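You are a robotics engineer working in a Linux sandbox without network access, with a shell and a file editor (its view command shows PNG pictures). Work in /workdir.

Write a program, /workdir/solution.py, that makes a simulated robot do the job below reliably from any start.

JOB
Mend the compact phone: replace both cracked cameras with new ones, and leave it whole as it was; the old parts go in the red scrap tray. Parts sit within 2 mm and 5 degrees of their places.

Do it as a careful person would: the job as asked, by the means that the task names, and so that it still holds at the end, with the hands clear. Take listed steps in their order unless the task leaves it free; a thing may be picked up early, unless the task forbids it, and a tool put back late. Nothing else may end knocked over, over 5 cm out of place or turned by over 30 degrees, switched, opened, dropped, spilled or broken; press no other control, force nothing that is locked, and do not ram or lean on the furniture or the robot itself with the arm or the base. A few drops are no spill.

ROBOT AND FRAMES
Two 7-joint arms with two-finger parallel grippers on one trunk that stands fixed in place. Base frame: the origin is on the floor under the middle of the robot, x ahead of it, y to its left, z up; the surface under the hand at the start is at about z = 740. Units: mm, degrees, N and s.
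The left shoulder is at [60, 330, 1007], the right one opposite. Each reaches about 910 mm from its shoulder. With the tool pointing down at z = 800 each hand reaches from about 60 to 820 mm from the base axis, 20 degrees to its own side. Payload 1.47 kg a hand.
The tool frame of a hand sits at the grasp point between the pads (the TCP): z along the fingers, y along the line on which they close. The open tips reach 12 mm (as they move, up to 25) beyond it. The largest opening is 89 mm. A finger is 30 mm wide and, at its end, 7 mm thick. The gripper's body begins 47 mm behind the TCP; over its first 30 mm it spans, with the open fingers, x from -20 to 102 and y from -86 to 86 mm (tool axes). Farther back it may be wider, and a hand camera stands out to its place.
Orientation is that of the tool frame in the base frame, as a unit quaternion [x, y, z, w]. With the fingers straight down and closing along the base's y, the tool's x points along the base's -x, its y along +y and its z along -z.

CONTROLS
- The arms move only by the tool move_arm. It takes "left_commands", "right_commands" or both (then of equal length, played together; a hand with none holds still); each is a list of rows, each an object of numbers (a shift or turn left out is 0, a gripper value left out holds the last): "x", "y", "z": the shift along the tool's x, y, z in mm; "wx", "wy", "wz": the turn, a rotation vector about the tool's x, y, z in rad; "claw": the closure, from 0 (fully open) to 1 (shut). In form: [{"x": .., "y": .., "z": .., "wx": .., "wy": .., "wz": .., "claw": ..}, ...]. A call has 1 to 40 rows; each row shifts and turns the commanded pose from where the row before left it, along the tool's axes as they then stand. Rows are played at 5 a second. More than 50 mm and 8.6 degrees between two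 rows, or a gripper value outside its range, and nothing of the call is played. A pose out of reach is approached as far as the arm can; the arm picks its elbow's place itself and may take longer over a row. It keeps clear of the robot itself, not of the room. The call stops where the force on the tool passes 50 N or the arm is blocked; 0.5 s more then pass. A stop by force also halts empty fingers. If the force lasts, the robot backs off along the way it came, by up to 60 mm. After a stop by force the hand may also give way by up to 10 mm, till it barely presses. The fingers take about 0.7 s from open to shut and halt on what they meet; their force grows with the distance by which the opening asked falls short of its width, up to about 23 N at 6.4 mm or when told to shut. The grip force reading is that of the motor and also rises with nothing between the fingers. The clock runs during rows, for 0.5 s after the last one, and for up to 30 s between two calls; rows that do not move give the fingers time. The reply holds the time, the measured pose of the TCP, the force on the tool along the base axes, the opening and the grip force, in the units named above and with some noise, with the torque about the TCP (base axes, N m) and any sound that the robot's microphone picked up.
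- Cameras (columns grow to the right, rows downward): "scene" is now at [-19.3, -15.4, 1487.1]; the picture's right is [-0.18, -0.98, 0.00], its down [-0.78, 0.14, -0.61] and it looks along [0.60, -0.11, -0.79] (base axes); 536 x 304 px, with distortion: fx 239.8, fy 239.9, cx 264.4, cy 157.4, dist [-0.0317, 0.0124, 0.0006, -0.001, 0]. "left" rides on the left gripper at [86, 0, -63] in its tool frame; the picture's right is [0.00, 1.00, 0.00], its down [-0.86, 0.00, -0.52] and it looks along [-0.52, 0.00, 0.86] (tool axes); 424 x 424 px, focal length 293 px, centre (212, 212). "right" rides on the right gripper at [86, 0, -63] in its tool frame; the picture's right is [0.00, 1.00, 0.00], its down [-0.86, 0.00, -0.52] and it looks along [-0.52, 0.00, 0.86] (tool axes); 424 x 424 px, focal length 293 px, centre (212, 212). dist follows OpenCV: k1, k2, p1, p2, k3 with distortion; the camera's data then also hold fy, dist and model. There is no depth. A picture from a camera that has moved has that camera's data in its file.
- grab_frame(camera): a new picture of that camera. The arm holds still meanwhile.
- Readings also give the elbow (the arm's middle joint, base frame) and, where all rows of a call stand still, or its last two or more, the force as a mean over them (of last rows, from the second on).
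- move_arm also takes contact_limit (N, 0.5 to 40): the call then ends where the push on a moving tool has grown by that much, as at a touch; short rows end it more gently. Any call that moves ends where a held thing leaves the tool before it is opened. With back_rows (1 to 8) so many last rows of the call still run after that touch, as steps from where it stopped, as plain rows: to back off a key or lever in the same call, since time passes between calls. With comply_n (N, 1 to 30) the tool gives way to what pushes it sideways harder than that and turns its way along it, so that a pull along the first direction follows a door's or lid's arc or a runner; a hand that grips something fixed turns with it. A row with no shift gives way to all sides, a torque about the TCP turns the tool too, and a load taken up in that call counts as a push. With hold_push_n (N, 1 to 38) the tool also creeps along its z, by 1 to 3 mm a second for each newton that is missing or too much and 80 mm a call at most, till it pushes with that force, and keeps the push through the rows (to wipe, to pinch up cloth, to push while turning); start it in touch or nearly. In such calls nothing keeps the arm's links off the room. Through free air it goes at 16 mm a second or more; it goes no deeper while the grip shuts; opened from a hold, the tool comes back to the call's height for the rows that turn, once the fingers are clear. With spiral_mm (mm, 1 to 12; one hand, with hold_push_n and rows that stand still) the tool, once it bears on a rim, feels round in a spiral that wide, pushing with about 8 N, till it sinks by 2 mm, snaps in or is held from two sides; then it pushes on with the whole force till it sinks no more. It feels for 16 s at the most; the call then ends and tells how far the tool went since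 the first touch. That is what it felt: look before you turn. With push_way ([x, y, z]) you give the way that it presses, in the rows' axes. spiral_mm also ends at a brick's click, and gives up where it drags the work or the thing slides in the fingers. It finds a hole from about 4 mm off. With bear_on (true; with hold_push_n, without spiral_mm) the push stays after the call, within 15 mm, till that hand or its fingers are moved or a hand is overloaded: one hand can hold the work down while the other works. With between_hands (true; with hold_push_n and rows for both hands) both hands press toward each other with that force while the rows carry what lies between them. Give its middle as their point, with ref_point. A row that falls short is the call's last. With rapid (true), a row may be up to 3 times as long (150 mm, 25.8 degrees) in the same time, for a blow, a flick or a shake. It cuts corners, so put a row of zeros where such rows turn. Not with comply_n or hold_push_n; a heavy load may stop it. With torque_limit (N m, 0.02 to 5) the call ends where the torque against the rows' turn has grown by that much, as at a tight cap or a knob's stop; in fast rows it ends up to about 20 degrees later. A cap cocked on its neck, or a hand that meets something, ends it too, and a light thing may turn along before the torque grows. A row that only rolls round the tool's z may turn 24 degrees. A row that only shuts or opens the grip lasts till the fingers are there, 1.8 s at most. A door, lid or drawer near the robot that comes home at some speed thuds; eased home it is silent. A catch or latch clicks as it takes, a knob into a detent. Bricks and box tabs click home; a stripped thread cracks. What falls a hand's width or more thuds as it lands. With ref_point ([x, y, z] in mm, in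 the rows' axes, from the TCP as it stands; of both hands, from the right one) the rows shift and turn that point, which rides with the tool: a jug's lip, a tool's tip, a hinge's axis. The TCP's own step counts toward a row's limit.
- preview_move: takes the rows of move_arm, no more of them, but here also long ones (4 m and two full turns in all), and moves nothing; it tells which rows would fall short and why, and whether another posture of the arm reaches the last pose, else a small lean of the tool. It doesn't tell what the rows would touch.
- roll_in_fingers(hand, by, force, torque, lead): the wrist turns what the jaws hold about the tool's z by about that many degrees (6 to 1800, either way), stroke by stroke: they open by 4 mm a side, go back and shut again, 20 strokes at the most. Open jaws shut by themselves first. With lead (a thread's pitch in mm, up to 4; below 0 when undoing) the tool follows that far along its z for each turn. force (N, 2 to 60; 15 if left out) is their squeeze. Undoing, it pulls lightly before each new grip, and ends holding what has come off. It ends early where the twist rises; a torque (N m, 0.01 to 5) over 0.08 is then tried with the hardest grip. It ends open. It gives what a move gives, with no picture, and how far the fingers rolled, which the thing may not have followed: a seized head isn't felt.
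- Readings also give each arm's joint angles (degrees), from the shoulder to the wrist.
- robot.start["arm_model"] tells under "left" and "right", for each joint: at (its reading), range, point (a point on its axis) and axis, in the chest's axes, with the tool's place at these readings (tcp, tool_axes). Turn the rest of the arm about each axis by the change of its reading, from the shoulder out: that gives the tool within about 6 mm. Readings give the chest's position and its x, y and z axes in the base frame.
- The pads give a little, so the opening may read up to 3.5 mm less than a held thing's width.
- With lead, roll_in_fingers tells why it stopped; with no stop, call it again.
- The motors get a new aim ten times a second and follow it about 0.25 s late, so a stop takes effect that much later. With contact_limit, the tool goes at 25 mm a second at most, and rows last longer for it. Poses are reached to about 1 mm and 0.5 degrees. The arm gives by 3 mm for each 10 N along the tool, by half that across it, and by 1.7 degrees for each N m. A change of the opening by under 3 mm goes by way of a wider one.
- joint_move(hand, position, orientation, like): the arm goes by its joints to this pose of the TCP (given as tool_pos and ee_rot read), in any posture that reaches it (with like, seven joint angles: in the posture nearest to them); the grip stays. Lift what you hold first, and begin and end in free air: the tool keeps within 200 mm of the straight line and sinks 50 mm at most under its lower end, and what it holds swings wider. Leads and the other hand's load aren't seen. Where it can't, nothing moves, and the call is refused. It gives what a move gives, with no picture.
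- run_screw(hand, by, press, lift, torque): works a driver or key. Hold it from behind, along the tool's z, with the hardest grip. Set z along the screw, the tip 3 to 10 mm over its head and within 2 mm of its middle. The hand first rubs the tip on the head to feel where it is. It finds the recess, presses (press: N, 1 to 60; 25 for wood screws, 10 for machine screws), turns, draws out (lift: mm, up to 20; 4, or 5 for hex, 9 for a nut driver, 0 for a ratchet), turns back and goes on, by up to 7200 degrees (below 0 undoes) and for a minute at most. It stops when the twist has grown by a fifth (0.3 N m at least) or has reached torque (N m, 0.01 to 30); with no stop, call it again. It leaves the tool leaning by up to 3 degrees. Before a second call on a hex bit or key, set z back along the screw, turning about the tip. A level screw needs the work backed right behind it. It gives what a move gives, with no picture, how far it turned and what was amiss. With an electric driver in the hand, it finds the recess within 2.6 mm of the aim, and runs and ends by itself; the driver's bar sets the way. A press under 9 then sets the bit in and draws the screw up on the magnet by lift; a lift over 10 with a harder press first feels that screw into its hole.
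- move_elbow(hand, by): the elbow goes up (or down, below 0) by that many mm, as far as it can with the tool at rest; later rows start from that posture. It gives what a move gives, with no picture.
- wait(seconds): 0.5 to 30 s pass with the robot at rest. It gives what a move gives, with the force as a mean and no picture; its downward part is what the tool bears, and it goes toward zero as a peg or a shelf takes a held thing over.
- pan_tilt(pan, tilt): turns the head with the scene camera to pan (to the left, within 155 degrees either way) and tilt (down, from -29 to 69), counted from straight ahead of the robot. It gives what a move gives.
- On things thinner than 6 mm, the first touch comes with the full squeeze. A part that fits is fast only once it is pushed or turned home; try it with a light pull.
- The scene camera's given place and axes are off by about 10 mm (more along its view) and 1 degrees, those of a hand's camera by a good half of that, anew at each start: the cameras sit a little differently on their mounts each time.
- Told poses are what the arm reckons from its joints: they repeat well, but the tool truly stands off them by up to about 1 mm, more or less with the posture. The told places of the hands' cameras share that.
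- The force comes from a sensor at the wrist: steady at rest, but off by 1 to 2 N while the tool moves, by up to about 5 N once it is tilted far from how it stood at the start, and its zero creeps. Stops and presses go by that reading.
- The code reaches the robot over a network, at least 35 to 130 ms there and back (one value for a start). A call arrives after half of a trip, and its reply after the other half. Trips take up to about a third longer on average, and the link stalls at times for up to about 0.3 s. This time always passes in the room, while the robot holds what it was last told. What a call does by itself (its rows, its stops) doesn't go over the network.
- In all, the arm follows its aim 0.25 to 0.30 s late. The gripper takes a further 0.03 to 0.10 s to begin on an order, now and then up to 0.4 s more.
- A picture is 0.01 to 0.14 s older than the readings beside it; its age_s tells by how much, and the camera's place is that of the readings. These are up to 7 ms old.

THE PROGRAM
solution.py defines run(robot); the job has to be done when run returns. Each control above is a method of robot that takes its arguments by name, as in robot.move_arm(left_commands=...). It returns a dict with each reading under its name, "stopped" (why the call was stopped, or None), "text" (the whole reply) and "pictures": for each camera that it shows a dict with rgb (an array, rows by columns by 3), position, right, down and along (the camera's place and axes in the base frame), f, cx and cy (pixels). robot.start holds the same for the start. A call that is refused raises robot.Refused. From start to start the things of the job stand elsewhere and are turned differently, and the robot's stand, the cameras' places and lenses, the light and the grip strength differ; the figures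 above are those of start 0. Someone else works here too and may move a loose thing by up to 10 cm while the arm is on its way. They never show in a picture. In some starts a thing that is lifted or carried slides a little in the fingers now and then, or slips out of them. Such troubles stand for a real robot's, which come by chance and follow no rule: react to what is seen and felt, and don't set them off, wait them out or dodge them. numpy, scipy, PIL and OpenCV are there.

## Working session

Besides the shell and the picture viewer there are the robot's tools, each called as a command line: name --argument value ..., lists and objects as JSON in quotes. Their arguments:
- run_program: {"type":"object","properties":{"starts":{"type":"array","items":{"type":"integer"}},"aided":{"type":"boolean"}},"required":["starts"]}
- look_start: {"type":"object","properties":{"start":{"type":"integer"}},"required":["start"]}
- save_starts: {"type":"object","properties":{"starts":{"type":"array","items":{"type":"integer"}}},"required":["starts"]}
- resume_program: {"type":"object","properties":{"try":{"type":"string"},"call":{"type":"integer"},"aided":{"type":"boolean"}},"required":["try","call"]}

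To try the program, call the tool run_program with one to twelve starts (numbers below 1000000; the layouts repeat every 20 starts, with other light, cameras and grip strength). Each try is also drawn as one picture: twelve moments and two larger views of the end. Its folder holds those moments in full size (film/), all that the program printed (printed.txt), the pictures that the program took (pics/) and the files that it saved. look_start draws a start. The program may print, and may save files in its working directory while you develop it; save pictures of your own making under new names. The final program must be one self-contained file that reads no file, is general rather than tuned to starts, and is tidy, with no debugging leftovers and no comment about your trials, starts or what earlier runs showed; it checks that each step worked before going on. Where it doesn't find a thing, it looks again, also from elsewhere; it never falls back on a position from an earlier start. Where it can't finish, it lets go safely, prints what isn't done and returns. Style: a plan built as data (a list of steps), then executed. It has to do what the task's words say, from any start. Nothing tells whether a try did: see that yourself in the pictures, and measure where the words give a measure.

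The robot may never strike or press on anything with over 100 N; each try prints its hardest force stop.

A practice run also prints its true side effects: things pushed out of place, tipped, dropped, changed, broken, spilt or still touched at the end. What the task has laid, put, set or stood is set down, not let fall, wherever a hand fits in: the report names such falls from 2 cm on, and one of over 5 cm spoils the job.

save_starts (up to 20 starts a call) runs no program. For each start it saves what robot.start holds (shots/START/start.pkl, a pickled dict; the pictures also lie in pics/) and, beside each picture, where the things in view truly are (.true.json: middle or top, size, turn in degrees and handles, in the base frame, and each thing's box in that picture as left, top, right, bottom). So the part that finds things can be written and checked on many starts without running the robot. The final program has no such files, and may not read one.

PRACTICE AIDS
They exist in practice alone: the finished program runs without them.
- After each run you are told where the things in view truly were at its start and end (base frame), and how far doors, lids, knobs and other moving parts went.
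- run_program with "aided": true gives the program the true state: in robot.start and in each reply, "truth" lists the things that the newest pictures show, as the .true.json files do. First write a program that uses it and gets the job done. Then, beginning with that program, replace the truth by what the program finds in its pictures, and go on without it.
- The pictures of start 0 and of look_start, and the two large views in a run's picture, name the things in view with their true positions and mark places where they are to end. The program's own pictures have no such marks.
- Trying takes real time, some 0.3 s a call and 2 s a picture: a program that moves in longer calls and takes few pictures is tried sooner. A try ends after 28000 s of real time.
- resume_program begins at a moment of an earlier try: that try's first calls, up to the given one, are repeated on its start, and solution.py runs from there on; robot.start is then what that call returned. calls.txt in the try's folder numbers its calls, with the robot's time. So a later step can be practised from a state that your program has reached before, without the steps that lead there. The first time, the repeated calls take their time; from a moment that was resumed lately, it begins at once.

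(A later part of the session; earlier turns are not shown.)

```bash
cd /workdir; ls; ls src dev runs; cat src/s1_geometry.py
```

```text
dev
pics
runs
shots
solution.py
src
start0
dev:
a1.py
a2.py
arm1.py
e1.py
e2.py
e3.py
e4.py
e5.py
e6.py
e7.py
e8.py
e9.py
lg.py
lib0.py
m1.py
m2.py
m3.py
m4.py
m5.py
m6.py
mont.py
t1.py
tv.py
v0.py

runs:
002_start1
003_start4
004_start4
005_start4
006_start4
007_start4
008_start4
009_start4
010_start4
011_start4
012_start0
012_start1
012_start2
012_start3
013_start4
014_start12
014_start14
014_start15

src:
s1_geometry.py
s2_models.py
s3_vision.py
"""Mend the compact phone: take off its covers, swap both cameras, close it again.

Everything is found in the pictures of the hand cameras: a drawing of each thing is
matched for a first guess, then its edges are fitted for the exact pose. Poses are
4 x 4 matrices in mm; angles are in degrees.
"""
from dataclasses import dataclass
from functools import lru_cache
from itertools import product

import cv2
import numpy as np
from numpy.linalg import inv, norm
from scipy.spatial.transform import Rotation


# ---------------------------------------------------------------- poses

def rotation(vector):
    return Rotation.from_rotvec(np.radians(vector)).as_matrix()


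def rotation_vector(turn):
    return np.degrees(Rotation.from_matrix(turn[:3, :3]).as_rotvec())


def frame(place=(0, 0, 0), yaw=0.0, turn=None):
    pose = np.eye(4)
    pose[:3, :3] = rotation([0, 0, yaw]) if turn is None else turn
    pose[:3, 3] = place
    return pose


def nudged(pose, change):
    """The pose shifted and turned about its own origin, along the outer axes."""
    return frame(pose[:3, 3] + change[:3], turn=rotation(change[3:6]) @ pose[:3, :3])


def apply(pose, points):
    return np.asarray(points, float) @ pose[:3, :3].T + pose[:3, 3]


def heading(vector):
    return np.degrees(np.arctan2(vector[1], vector[0]))


def wrapped(angle):
    return (angle + 180) % 360 - 180


def tilt(pose):
    return np.degrees(np.arccos(np.clip(pose[2, 2], -1, 1)))


def grid(*axes):
    return np.array(list(product(*axes)), float)


def span(reach, step):
    return np.arange(-int(reach / step), int(reach / step) + 1) * step


# ---------------------------------------------------------------- shapes

def rect(x0, x1, y0, y1, radius=0.0):
    corners = np.array([(x1, y1), (x0, y1), (x0, y0), (x1, y0)], float)
    if not radius:
        return corners
    arc = np.linspace(0, np.pi / 2, 5 if radius > 3 else 2)
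    return np.vstack([corner - radius * np.sign(corner - corners.mean(0))
                      + radius * np.c_[np.cos(arc + k * np.pi / 2), np.sin(arc + k * np.pi / 2)]
                      for k, corner in enumerate(corners)])


def disc(x, y, radius, corners=12):
    angle = (np.arange(corners) + 0.5) * 2 * np.pi / corners
    return [x, y] + radius * np.c_[np.cos(angle), np.sin(angle)]


class Solid:
    """An upright prism, or a flat mark where both heights are equal.

    against: the colour expected next to its edges, if that is known.
    edges: which are fitted: 'outline', 'all' (creases too), 'top' or None.
    """

    def __init__(self, outline, low, high, colour, against=None, edges='outline'):
        outline = np.asarray(outline, float)
        self.colour, self.edges, self.flat = np.array(colour, float), edges, low == high
        self.contrast = np.zeros(3)
        if against is not None:
            self.contrast = (self.colour - against) / norm(self.colour - against)
        self.low, self.high = (np.c_[outline, np.full(len(outline), z)] for z in (low, high))
        side = np.roll(outline, -1, 0) - outline
        self.walls = np.c_[side[:, 1], -side[:, 0], 0 * side[:, 0]] / norm(side, axis=1)[:, None]
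        self.normals = np.vstack([self.walls, [0, 0, 1], [0, 0, -1]])
        self.offsets = np.r_[(self.walls * self.low).sum(1), high, -low]

    def faces(self, eye):
        """Corners and shade of each face that is turned to the eye."""
        count = len(self.low)
        for i in np.flatnonzero(self.normals @ eye > self.offsets):
            j = (i + 1) % count
            if i == count or (i > count and not self.flat):
                yield (self.high if i == count else self.low), 1.0
            elif not self.flat:
                yield np.array([self.low[i], self.low[j], self.high[j], self.high[i]]), 0.75

    def hides(self, points, eye):
        outside = points @ self.normals.T - self.offsets + 0.05
        leaving = (eye - points) @ self.normals.T
        cross = -outside / np.where(np.abs(leaving) < 1e-9, 1e-9, leaving)
        enters = np.where(leaving < 0, cross, 0).max(1)
        return np.maximum(enters, 0.002) < np.where(leaving >= 0, cross, 1).min(1)


class Model:
    """Solids, and points along their edges. Those of a `merged` one show only a common outline."""

    def __init__(self, solids, step=2.3, merged=False):
        self.solids, self.merged = solids, merged
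        self.corners = np.vstack([np.vstack([solid.low, solid.high]) for solid in solids])
        up, rows = np.array([0.0, 0, 1]), []
        for k, solid in enumerate(solids):
            for i, wall in enumerate(solid.walls if solid.edges else []):
                j = (i + 1) % len(solid.low)
                lines = [(solid.high[i], solid.high[j], up, wall, solid.flat or solid.edges == 'all')]
                if not solid.flat and solid.edges != 'top':
                    lines += [(solid.low[i], solid.low[j], -up, wall, False),
                              (solid.low[j], solid.high[j], wall, solid.walls[j], False)]
                for a, b, first, second, crease in lines:
                    length = norm(b - a)
                    count = max(int(length / step + 0.4), int(length > 1))
                    out = wall if solid.flat else first + second
                    rows += [np.r_[a + (n + 0.5) / count * (b - a), (b - a) / length, out,
                                   first, second, solid.contrast, crease, k] for n in range(count)]
        rows = np.array(rows)
        self.points, self.along, self.out, self.first, self.second, self.contrast = np.hsplit(rows[:, :18], 6)
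        self.crease, self.owner = rows[:, 18] > 0, rows[:, 19]

    def seen(self, eye):
        """Indices of the edge points that can be seen from the eye."""
        first, second = (((eye - self.points) * face).sum(1) > 0 for face in (self.first, self.second))
        seen = np.where(self.crease, first, first != second) | (self.crease & second & (self.out[:, 2] != 0))
        tested = eye + 2 * (self.points + 0.1 * self.out - eye) if self.merged else self.points
        for k, solid in enumerate(self.solids):
            if not solid.flat:
                seen &= (self.owner == k) | ~solid.hides(tested, eye)
        return np.flatnonzero(seen)
```

```bash
cd /workdir; cat src/s2_models.py; cat src/s3_vision.py
```

```text
# ---------------------------------------------------------------- the things
# Each has its origin at its foot. In the phone, -y is the end with the cameras.

MAT, TEAL, RED, BLUE = (75, 120, 100), (50, 130, 145), (150, 48, 42), (40, 70, 140)
WHITE, SILVER, GREY, SLATE, BLACK = (215, 215, 200), (160, 160, 158), (115, 115, 115), (68, 68, 72), (32, 32, 32)
GOLD, ORANGE, LENS = (170, 135, 60), (135, 88, 45), (40, 45, 80)


def mark(outline, height, colour, against=None, edges='outline'):
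    return Solid(outline, height, height, colour, against, edges)


def back_cover(foot):
    top = foot + 7.7
    return ([Solid(rect(-30, 30, -68, 68, 9), foot, top, TEAL, edges='top'),
             mark(disc(0, -52.15, 2.2), top, WHITE, TEAL)]
            + [mark(disc(x, -52.1, 7.22, 16), top + 1.5, SILVER, TEAL) for x in (-13, 13)]
            + [mark(disc(x, -52.1, 4.9), top + 1.5, SLATE, edges=None) for x in (-13, 13)]
            + [mark(rect(-9, 9, y - 0.42, y + 0.42), top, BLACK, TEAL) for y in (53.7, 55.7, 57.7)])


def camera_module(body, lens, against):
    return Model([Solid(rect(-6.5, 6.5, -6.5, 6.5), 0, 4.2, body, edges='all'),
                  Solid(disc(0, 0, 4.35), 4.2, 8.15, BLACK, against),
                  mark(disc(0, 0, 3.0), 8.15, lens, edges=None),
                  Solid(rect(-3.05, 3.05, 6.3, 10.8), 1.9, 2.15, ORANGE, (89, 89, 89)),
                  Solid(rect(-4.5, 4.5, 10.6, 16.05), 0.9, 2.35, BLACK)], step=2.0)


BACK_COVER = Model(back_cover(0), step=2.7)
ANTENNA_COVER = Model([
    Solid(rect(-23, 23, -20.3, 19.7), 2.8, 4.3, BLACK, edges=None),
    mark(rect(-1.22, 1.22, -18.95, -4.5), 4.3, GOLD, BLACK),
    mark(rect(-19.3, -0.78, -2.85, 15.65), 4.3, SILVER, BLACK),
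    mark([(3.8, 15.65), (3.8, 13.22), (16.88, 13.22), (16.88, -2.85), (19.31, -2.85), (19.31, 15.65)],
         4.3, GOLD, BLACK)])
FRESH_CAMERA = camera_module(SILVER, LENS, SILVER)
CRACKED_CAMERA = camera_module(SLATE, SILVER, None)
JIG = ([Solid(rect(-39, 39, -100, 100, 4), 0, 8, SLATE, edges=None)]
       + [Solid(rect(-21, 21, y - 8, y + 8), 8, 22, BLUE, edges=None) for y in (-76, 76)])
SHUT_PHONE = Model(JIG + back_cover(26.0), step=2.7)
OPEN_PHONE = Model([mark(rect(-23.15, 23.15, -17.6, 44.85, 1.2), 30.6, GREY, BLACK),
                    mark(rect(-16.03, 16.03, -11.8, 39.2, 1.2), 30.6, WHITE, GREY)])
BOARD = Model([Solid(rect(-55, 55, -40, 40, 9), 0, 3.2, SILVER, MAT)], step=5)
TRAY = Model([Solid(rect(-65, 65, -60, 60, 10), 0, 20, RED, MAT)], step=5)

TABLE = 740.3
BOARD_TOP, POST_TOP, TRAY_FLOOR = 3.2, 10.7, 3.7
FULLY_OPEN = 89.0


def finger_reach(gap):
    """How far the fingertips stand out beyond the TCP."""
    return np.interp(gap, [0, 13, 20, 35, 50, 60, 70, 80, 89], [24.3, 24.7, 24.6, 24.0, 22.3, 20.5, 18.2, 15.1, 11.7])


@lru_cache(maxsize=None)
def fingers(gap):
    """Pads, their backs and the links behind them, in the tool frame."""
    end = finger_reach(gap)
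    blocks = [(-14.3, 13.4, 0, 2, 30, 1.2, 'outline'), (-14, 15.85, 2, 7, 30, 2.0, 'outline'),
              (-12, 8.7, 7, 13.4, 30, 11.9, 'outline'), (-20, 20, -1, 18, 45, 27, None),
              (-20, 20, -1, 70, 65, 42, None)]
    return Model([Solid(rect(x0, x1, *sorted(side * (gap / 2 + y) for y in (y0, y1))),
                        end - top, end - bottom, BLACK, GREY, edges)
                  for side in (-1, 1) for x0, x1, y0, y1, top, bottom, edges in blocks], merged=True)


# ---------------------------------------------------------------- seeing

MOUNT = frame([86.15, 0, -62.65], turn=rotation([0, -31.18, 0]) @ rotation([0, 0, 90]))


def sample(image, pixels, method=cv2.INTER_LINEAR):
    pixels = pixels.astype(np.float32)
    return cv2.remap(image, pixels[..., 0], pixels[..., 1], method)


def paint(image, corners, colour):
    cv2.fillPoly(image, [np.round(np.clip(corners, -3000, 3000) * 16).astype(np.int32)], colour, shift=4)


class View:
    """A picture of a hand camera, with the pose of the tool and the opening at that moment."""

    def __init__(self, picture, tool_place, gap, mount):
        self.rgb = np.asarray(picture['rgb'], np.float32)
        self.focal, self.centre = picture['f'], np.array([picture['cx'], picture['cy']]) - 0.5
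        axes = Rotation.from_matrix(np.array([picture[name] for name in ('right', 'down', 'along')]).T)
        self.tool = frame(tool_place, turn=axes.as_matrix() @ MOUNT[:3, :3].T)
        self.fingers = fingers(round(gap, 1))
        self.remount(mount)

    def remount(self, mount):
        self.mount, self.camera = mount, self.tool @ mount
        self.eye = self.camera[:3, 3]
        covered = np.zeros(self.rgb.shape[:2], np.uint8)
        for solid in self.fingers.solids:
            for corners, _ in solid.faces(mount[:3, 3]):
                paint(covered, self.pixels(apply(inv(mount), corners)), 1)
        self.clear = 1 - cv2.dilate(covered, np.ones((5, 5))).astype(np.float32)

    def pixels(self, points):
        """Where points given in the camera's frame lie in the picture."""
        return self.centre + self.focal * points[..., :2] / np.maximum(points[..., 2:], 1)

    def edge_normals(self, model, chosen, pose):
        points = model.points[chosen]
        pixels, ahead, outside = (self.pixels(apply(pose, points + 0.1 * way))
                                  for way in (0, model.along[chosen], model.out[chosen]))
        normals = (ahead - pixels)[:, ::-1] * [1, -1]
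        normals *= (np.sign(((outside - pixels) * normals).sum(1)) / (norm(normals, axis=1) + 1e-9))[:, None]
        return pixels, normals

    def plan(self, middle, height, half, scale):
        """The picture laid out on a level square (rows along x), and where that shows anything."""
        steps = span(half, 1 / scale)
        x, y = np.meshgrid(middle[0] + steps, middle[1] + steps, indexing='ij')
        pixels = self.pixels(apply(inv(self.camera), np.stack([x, y, 0 * x + height], -1)))
        shrink = self.focal / norm(self.eye - [middle[0], middle[1], height]) / scale
        image = sample(cv2.GaussianBlur(self.rgb, (0, 0), max(0.4 * shrink, 0.3)), pixels)
        return image, sample(self.clear, pixels) > 0.99


def find_edges(view, model, pose, reach):
    """For the model at a pose in the camera's frame: its points in view, and the edges next to them."""
    chosen = model.seen(inv(pose)[:3, 3])
    pixels, normals = view.edge_normals(model, chosen, pose)
    inside = ((pixels > reach + 2) & (pixels < np.array(view.clear.shape[::-1]) - reach - 3)).all(1)
    if inside.any() and model is not view.fingers:
        inside &= sample(view.clear, pixels[None])[0] > 0.99
    chosen, pixels, normals = chosen[inside], pixels[inside], normals[inside]
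    if not len(chosen):
        return chosen, pixels, normals, np.zeros(0)
    steps = span(reach + 1, 0.5)
    across = pixels[:, None] + steps[:, None] * normals[:, None]
    along = (normals[:, ::-1] * [1, -1])[:, None]
    profile = np.mean([sample(view.rgb, across + k * along, cv2.INTER_CUBIC) for k in (-1.2, 0, 1.2)], 0)
    strength = edge_strength(profile[:, :-2] - profile[:, 2:], model.contrast[chosen][:, None])
    before, middle, after, steps = strength[:, :-2], strength[:, 1:-1], strength[:, 2:], steps[2:-2]
    peaks = ((middle >= before) & (middle > after)) * middle
    best = np.arange(len(chosen)), np.argmax(peaks * np.exp(-(steps / reach) ** 2), 1)
    bend = np.minimum(before[best] - 2 * middle[best] + after[best], -1e-6)
    offset = steps[best[1]] + 0.25 * np.clip((before[best] - after[best]) / bend, -1, 1)
    return chosen, pixels + offset[:, None] * normals, normals, np.clip((peaks[best] - 3) / 10, 0, 1)


def edge_strength(step, contrast):
    return np.where(contrast.any(-1), (step * contrast).sum(-1), norm(step, axis=-1))


def adjust(scene, spread, reaches=(4, 3, 2, 1.5, 1.5)):
    """scene(x) lists (view, model, pose in the camera's frame). Gives the x that fits the
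    edges best, given its spread about zero, and for each item the share of edges that agree."""
    x, stiffness = np.zeros(len(spread)), np.asarray(spread, float) ** -2
    for reach in reaches:
        found = [find_edges(*item, reach) for item in scene(x)]
        trust = np.concatenate([edges[3] for edges in found])

        def misfit(values):
            return np.concatenate([((view.pixels(apply(pose, model.points[chosen])) - pixels) * normals).sum(1)
                                   for (view, model, pose), (chosen, pixels, normals, _) in zip(scene(values), found)])

        start = misfit(x)
        slope = np.array([misfit(x + 1e-3 * unit) - start for unit in np.eye(len(x))]).T * 1e3
        change = np.zeros(len(x))
        for width in np.array([1, 0.5, 0.3, 0.25]) * reach:
            left = start + slope @ change
            weight = 4 * trust / (1 + (left / width) ** 2) ** 2
            change -= np.linalg.solve(slope.T @ (slope * weight[:, None]) + np.diag(stiffness),
                                      slope.T @ (weight * left) + stiffness * (x + change))
        x = x + change
    agreeing = np.split(trust * np.exp(-(misfit(x) / 0.85) ** 2), np.cumsum([len(edges[0]) for edges in found])[:-1])
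    return x, [part.sum() / max(len(part), 25) for part in agreeing]


def fit(views, model, guess, spread, reaches=(4, 3, 2, 1.5, 1.5)):
    """The pose near the guess that fits these views, and the mean share of agreeing edges."""
    change, shares = adjust(lambda x: [(view, model, inv(view.camera) @ nudged(guess, x)) for view in views],
                            spread, reaches)
    return nudged(guess, change), float(np.mean(shares))


def outline_scores(view, model, poses):
    """How well the edges show at each of many similar poses, given in the camera's frame."""
    usual = poses[len(poses) // 2]
    chosen = model.seen(inv(usual)[:3, 3])
    _, normals = view.edge_normals(model, chosen, usual)
    pixels = view.pixels(np.einsum('kij,nj->kni', poses[:, :3, :3], model.points[chosen]) + poses[:, None, :3, 3])
    image = 60 * np.log(cv2.GaussianBlur(view.rgb, (0, 0), 1.0) + 20)
    step = sample(image, pixels - 1.8 * normals) - sample(image, pixels + 1.8 * normals)
    shown = 1 if model is view.fingers else sample(view.clear, pixels)
    return (np.tanh(edge_strength(step, model.contrast[chosen]) / 40) * shown).mean(1)


def drawing(model, pose, eye, height, half, scale, ground):
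    """The model as View.plan would show it, on a square about its origin."""
    size, local = len(span(half, 1 / scale)), apply(inv(pose), eye)
    image = np.full((3 * size, 3 * size, 3), ground, np.uint8)
    solids = model.solids
    if model in (FRESH_CAMERA, CRACKED_CAMERA):
        solids = sorted(solids, key=lambda solid: -norm((solid.low + solid.high).mean(0) / 2 - local))
    for solid in solids:
        for corners, shade in solid.faces(local):
            rays = apply(pose, corners) - eye
            level = eye + rays * (height - eye[2]) / rays[:, 2:] - pose[:3, 3]
            paint(image, level[:, 1::-1] * 3 * scale + (3 * size - 1) / 2, (solid.colour * shade).tolist())
    return cv2.GaussianBlur(cv2.resize(image, (size, size), interpolation=cv2.INTER_AREA).astype(np.float32),
                            (0, 0), 0.6)


def match(view, model, turns, middle, reach, floor):
    """Best likeness and pose for each of the turns, with the model lying on the floor
    height and its origin within reach of the middle."""
    radius = norm(model.corners[:, :2], axis=1).max()
    scale = min(1.5, 45 / radius)
    half = radius + 4 / scale
    height = floor + 0.6 * np.ptp(model.corners[:, 2])
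    image, shown = view.plan(middle, height, reach + half, scale)
    if shown.mean() < 0.1:
        return []
    ground = np.median(image[shown], axis=0)
    image[~shown] = ground
    image += np.random.default_rng(0).normal(0, 2, image.shape).astype(np.float32)
    found = []
    for turn in turns:
        pose = frame([middle[0], middle[1], floor - (model.corners @ turn[2]).min()], turn=turn)
        scores = cv2.matchTemplate(image, drawing(model, pose, view.eye, height, half, scale, ground),
                                   cv2.TM_CCOEFF_NORMED)
        best = np.unravel_index(scores.argmax(), scores.shape)
        pose[:2, 3] += (np.array(best) - (len(scores) - 1) / 2) / scale
        found.append((float(scores[best]), pose))
    return sorted(found, key=lambda item: -item[0])


def calibrate_fingers(views):
    """The camera's mount as the fingers in its pictures tell it."""
    shifts = grid(span(15, 1.0), span(15, 1.0), span(18, 3.0))
    poses = np.array([frame(-shift) @ inv(MOUNT) for shift in shifts])
    scores = sum(outline_scores(view, view.fingers, poses) for view in views)
    rough = MOUNT @ frame(shifts[scores.argmax()])
    change, shares = adjust(lambda x: [(view, view.fingers, inv(nudged(rough, x))) for view in views],
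                            [5, 5, 5, 0.4, 0.4, 0.4])
    return nudged(rough, change), min(shares)


def calibrate(views, mount, phone):
    """Mount and phone together, from the fingers and the shut phone in these views."""
    def scene(x):
        camera, items = nudged(mount, x[:6]), []
        for view, error in zip(views, x[12:].reshape(-1, 3)):
            items += [(view, view.fingers, inv(camera)),
                      (view, SHUT_PHONE, inv(frame(error) @ view.tool @ camera) @ nudged(phone, x[6:12]))]
        return items

    change, shares = adjust(scene, [5, 5, 5, 1, 1, 1, 5, 5, 3, 0.02, 0.02, 3] + [0.2] * 3 * len(views))
    return nudged(mount, change[:6]), nudged(phone, change[6:12]), min(shares)
```

```bash
cd /workdir; cat dev/arm1.py; cat dev/a2.py; cat dev/tv.py; cat dev/lg.py; cat dev/t1.py
```

```text
import pickle
DOWN=np.diag([-1.,1,-1])
def tip(g): return float(np.interp(g,[0,13,20,35,50,60,70,80,89],[24.9,25.3,25.2,24.6,22.9,21.1,18.8,15.7,12.3]))
def hand(p,yaw=0.0): return frame(p,yaw-90)@frame(turn=DOWN)
MOUNT=frame([86,0,-63],turn=Rotation.from_matrix(np.array([[0,1,0],[-.8555,0,-.5178],[-.5178,0,.8555]]).T).as_matrix())
LOG=[]; KNOWN={}
class Arm:
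    def __init__(s,robot,side):
        s.robot,s.side,s.reading,s.heard=robot,side,robot.start,[]
        s.aim=s.pose
    def __getitem__(s,k): return np.array(s.reading[s.side+'_'+k],float)
    @property
    def pose(s): return frame(s['tool_pos'],turn=Rotation.from_quat(s['ee_rot']).as_matrix())
    def take(s,r):
        s.reading=r
        for l in r['text'].split('\n'):
            if l.startswith('heard'): s.heard+=l[6:].replace(',',' ').split(); print('   ',l)
            if 'out of reach' in l: print('   ',l[:150])
    def play(s,rows,**kw):
        s.take(s.robot.move_arm(**{s.side+'_commands':rows},**kw)); return s.reading['stopped']
    def move(s,goal,step=40,turn=7,rest=0,gap=None,**kw):
        a=s.aim; d=goal[:3,3]-a[:3,3]; w=Rotation.from_matrix(a[:3,:3].T@goal[:3,:3]).as_rotvec()
        n=max(1,int(np.ceil(max(np.linalg.norm(d)/step,np.degrees(np.linalg.norm(w))/turn))))
        at=lambda t:frame(a[:3,3]+t*d,turn=a[:3,:3]@Rotation.from_rotvec(t*w).as_matrix())
        rows=[dict(zip(('x','y','z','wx','wy','wz'),map(float,np.r_[at(i/n)[:3,:3].T@d/n,w/n]))) for i in range(n)]+[{}]*rest
        if gap is not None: rows[0]['claw']=1-gap/89
        for i in range(0,len(rows),40):
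            if s.play(rows[i:i+40],**kw):
                s.aim=at(np.clip((s['tool_pos']-a[:3,3])@d/max(d@d,1e-6),0,1))
                if 'contact_limit' not in kw: print('   STOP',s.reading['stopped'][:200])
                return False
        s.aim=goal; return True
    def by(s,d,**kw): return s.move(frame(d)@s.aim,**kw)
    def sync(s,goal=None):
        goal=s.aim if goal is None else goal
        s.take(s.robot.joint_move(hand=s.side,position=goal[:3,3].tolist(),orientation=Rotation.from_matrix(goal[:3,:3]).as_quat().tolist(),like=s['joint angles'].tolist())); s.aim=goal
    def gap(s,g): s.play([dict(claw=1-g/89)])
    def snap(s,tag):
        r=s.robot.grab_frame(camera=s.side); T=s.pose
        tr=[o for o in r.get('truth',[])]
        LOG.append(dict(tag=tag,cam=s.side,pic=r['pictures'][s.side],p=T[:3,3],R=T[:3,:3],gap=float(s['finger_gap']),truth=tr,t=s.reading['clock']))
        for n in {o['name'] for o in tr}: KNOWN[n]=[o for o in tr if o['name']==n]
        return r['pictures'][s.side]
    def look(s,target,yaw,dist,tag,gap=None):
        T=hand([0,0,0],yaw); C=T@MOUNT
        T[:3,3]=np.array(target)-C[:3,2]*dist-C[:3,3]
        s.move(T,rest=2,gap=gap,turn=8.5); return s.snap(tag)
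    def show(s,tag): print(tag,'t=%.0f'%s.reading['clock'],s['tool_pos'],'F',s['wrist_force'],'gap',s['finger_gap'])
def run(robot):
    try: job(robot)
    finally: pickle.dump(LOG,open('log.pkl','wb'))
def around(h,c,tag,dist=145):
    for k,yaw in enumerate((0,70,-70,-160)): h.look(c,yaw,dist,tag+str(k),89)
    h.look(c,0,dist,tag+'4')
def pick(h,p,w,opening,yaw=0):
    h.move(hand(p+[0,0,25],yaw),gap=opening); h.sync(); h.move(hand(p,yaw),step=6); h.gap(0); h.play([{}]); h.by([0,0,6],step=1.5); h.by([0,0,16],step=8)
def put(h,p,opening):
    h.move(hand([p[0],p[1],h.aim[2,3]]),step=25); h.move(hand(p+[0,0,6]),step=15); h.by([0,0,-15],step=1.5,contact_limit=2.5); h.gap(opening); h.by([0,0,70])
def job(robot):
    h=Arm(robot,'right'); l=Arm(robot,'left')
    l.move(frame([330,430,1050],turn=DOWN)); h.move(hand([480,-200,980]),rest=1); h.snap('first'); h.sync()
    P=np.array(KNOWN['back cover'][0]['centre']); P[2]=0
    h.move(hand(P+[-140,180,800]),rest=2)
    for g in (89,72,54,28,14,0): h.gap(g); h.play([{}]); h.snap('fing%d'%g)
    h.by([0,0,60])
    around(h,P+[0,-10,774],'closed',165)
    pick(h,P+[0,-16,789.2],60,72); put(h,P+[-115,80,763],72)
    around(h,P+[-115,96,748],'backmat',170)
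    around(h,P+[0,-30,772],'ant')
    pick(h,P+[0,-41,792],46,54); put(h,P+[-175,-10,765],58)
    around(h,P+[0,-35,770],'old')
    for k,dx in enumerate((-13,13)):
        pick(h,P+[dx,-52,794],13,19)
        h.move(hand(P+[-100+dx*2,-60,812]),step=25,rest=1); h.snap('oldheld%d'%k)
        put(h,P+[-100+dx*2,-60,767],24)
    around(h,P+[-100,-60,744],'oldmat',130)
    around(h,P+[0,-35,770],'empty')
    h.look(P+[-40,-200,755],0,300,'wide')
    F=KNOWN['fresh camera'][0]; yaw=F['yaw']+90
    c=np.array(F['centre'])+frame(yaw=yaw)[:3,:3]@[0,-4.5,0]
    around(h,c,'fresh',125)
    c[2]=778.0
    h.move(hand(c+[0,0,25],yaw),gap=28); h.sync(); h.move(hand(c,yaw),step=6,rest=1); h.snap('freshat'); h.gap(0); h.play([{}]); h.snap('freshgrip'); h.by([0,0,10],step=3,rest=1); h.snap('freshup')
    h.by([0,0,25]); h.move(hand(P+[-13,-52,812]),step=25); h.sync(); h.move(hand(P+[-13,-52,800]),step=4,rest=1); h.snap('freshover')
    h.by([0,0,-10],step=.7,contact_limit=2); h.show('touch'); h.snap('freshin'); h.gap(19); h.by([0,0,12]); h.gap(0); h.by([0,0,-12],step=.7,contact_limit=3); h.show('press'); h.by([0,0,-1.5],step=.7); h.show('push'); h.by([0,0,40])
    around(h,P+[0,-40,770],'fitted',135)
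import sys,pickle,time; sys.path.insert(0,'/workdir/dev')
exec(''.join(open('/workdir/src/'+f).read() for f in ('s1_geometry.py','s2_models.py','s3_vision.py')))
from lg import load,get,sheet
np.set_printoptions(suppress=True,precision=2,linewidth=200)
def V(e,mount=MOUNT): return View(e['pic'],e['p'],e['gap'],mount)
def vec(T): return np.r_[T[:3,3],rotation_vector(T)]
def overlay(view,items,c=None,rad=None,size=400,gain=1.4):
    items=[(m,inv(view.camera)@T) for m,T in items]
    if c is None:
        uv=np.vstack([view.pixels(apply(T,m.corners)) for m,T in items]) if items else np.array([[0,0],[424,424]]); lo,hi=np.clip(uv.min(0),0,424),np.clip(uv.max(0),0,424); c=(lo+hi)/2
        rad=rad or (hi-lo).max()/2+10
    s=size/2/rad
    M=np.array([[-s,0,(c[0]+rad)*s],[0,-s,(c[1]+rad)*s]],float)
    o=cv2.warpAffine(view.rgb*(0.7+0.3*view.clear[...,None]),M,(size,size),flags=cv2.INTER_CUBIC)
    o=np.clip(255*(np.clip(o,0,255)/255.)**(1/gain),0,255).astype(np.uint8)
    for m,T in items:
        uv=view.pixels(apply(T,m.points[m.seen(inv(T)[:3,3])]))@M[:,:2].T+M[:,2]
        for p in np.clip(uv,-999,9999): cv2.circle(o,tuple(int(round(v*8)) for v in p),8,(255,0,255),-1,cv2.LINE_AA,3)
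    return o
def turns(step,full=360): return [rotation([0,0,a]) for a in range(0,full,step)]
import pickle, numpy as np, cv2, sys
def load(run): return pickle.load(open(f'/workdir/runs/{run}/log.pkl','rb'))
def sheet(ims,out,cols,labels=None):
    H=max(i.shape[0] for i in ims); W=max(i.shape[1] for i in ims)
    rows=(len(ims)+cols-1)//cols
    S=np.zeros((rows*H,cols*W,3),np.uint8)
    for k,i in enumerate(ims):
        i=np.ascontiguousarray(i)
        if i.ndim==2: i=np.dstack([i]*3)
        if labels: cv2.putText(i,str(labels[k]),(3,12),cv2.FONT_HERSHEY_SIMPLEX,0.45,(255,255,0),1)
        S[k//cols*H:k//cols*H+i.shape[0],k%cols*W:k%cols*W+i.shape[1]]=i
    cv2.imwrite(out,S[:,:,::-1])
if __name__=='__main__':
    L=load(sys.argv[1]); tags=sys.argv[3:]
    E=[e for t in tags for e in L if e['tag']==t]
    sheet([e['pic']['rgb'][::-1,::-1].copy() if e['cam']!='scene' else e['pic']['rgb'] for e in E],'/tmp/s.png',int(sys.argv[2]),[e['tag'] for e in E])
def proj(pic,X):
    d=np.asarray(X,float)-pic['position']
    return np.stack([pic['cx']+pic['f']*(d@pic['right'])/(d@pic['along']),pic['cy']+pic['f']*(d@pic['down'])/(d@pic['along'])],-1)
def crop(rgb,c,r,s,gain=1):
    M=np.array([[-s,0,(c[0]+r)*s],[0,-s,(c[1]+r)*s]],float)
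    o=cv2.warpAffine(rgb,M,(int(2*r*s),int(2*r*s)),flags=cv2.INTER_CUBIC)
    return np.clip(255*(o/255.)**(1/gain),0,255).astype(np.uint8)
def ortho(pic,c,z,w,h,s,gain=1.0):
    # picture: right = -x, down = +y  (as the turned hand picture)
    xs=c[0]+w/2-(np.arange(int(w*s))+.5)/s; ys=c[1]-h/2+(np.arange(int(h*s))+.5)/s
    X,Y=np.meshgrid(xs,ys); uv=proj(pic,np.stack([X,Y,np.full_like(X,z)],-1)).astype(np.float32)
    o=cv2.remap(pic['rgb'],uv[...,0],uv[...,1],cv2.INTER_CUBIC)
    return np.clip(255*(o/255.)**(1/gain),0,255).astype(np.uint8)
def grid(o,w,h,s,step=10):
    o=o.copy()
    for x in np.arange(-(w//2//step)*step,w/2,step):
        u=int((w/2-x)*s); o[::4,min(u,o.shape[1]-1)]=(255,0,255); cv2.putText(o,str(int(x)),(u+2,o.shape[0]-4),0,0.4,(255,255,0),1)
    for y in np.arange(-(h//2//step)*step,h/2,step):
        v=int((h/2+y)*s); o[min(v,o.shape[0]-1),::4]=(255,0,255); cv2.putText(o,str(int(y)),(2,v-2),0,0.4,(255,255,0),1)
    return o
def get(L,t): return [e for e in L if e['tag']==t][0]
from tv import *
import json
print(MOUNT)
for s in range(20):
    st=pickle.load(open(f'../shots/{s}/start.pkl','rb')); out=[]
    for h in ('right','left'):
        v=View(st['pictures'][h],st[h+'_tool_pos'],st[h+'_finger_gap'],MOUNT)
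        t=time.time(); m,q=calibrate_fingers([v]); v.remount(m)
        tr=json.load(open(f'../shots/{s}/pics/000_{h}.true.json')); tr=tr['things'] if isinstance(tr,dict) else tr
        out.append('%s q%.2f'%(h[0],q))
        for nm,mod,tn in (('back cover',SHUT_PHONE,turns(10,180)),('spares board',BOARD,turns(10,180)),('red scrap tray',TRAY,turns(15,180))):
            r=match(v,mod,tn,[620,-50 if h=='right' else 50],350,TABLE); sc,T=r[0]
            T2,q=fit([v],mod,T,[5,5,1,.1,.1,5])
            o=[o for o in tr if o['name']==nm]
            out.append('%.2f/%.2f/%s'%(sc,q,'%3.0f'%norm(T2[:2,3]-o[0]['centre'][:2]) if o else ' --'))
    print(s,*out,'%.1fs'%(time.time()-t))
```

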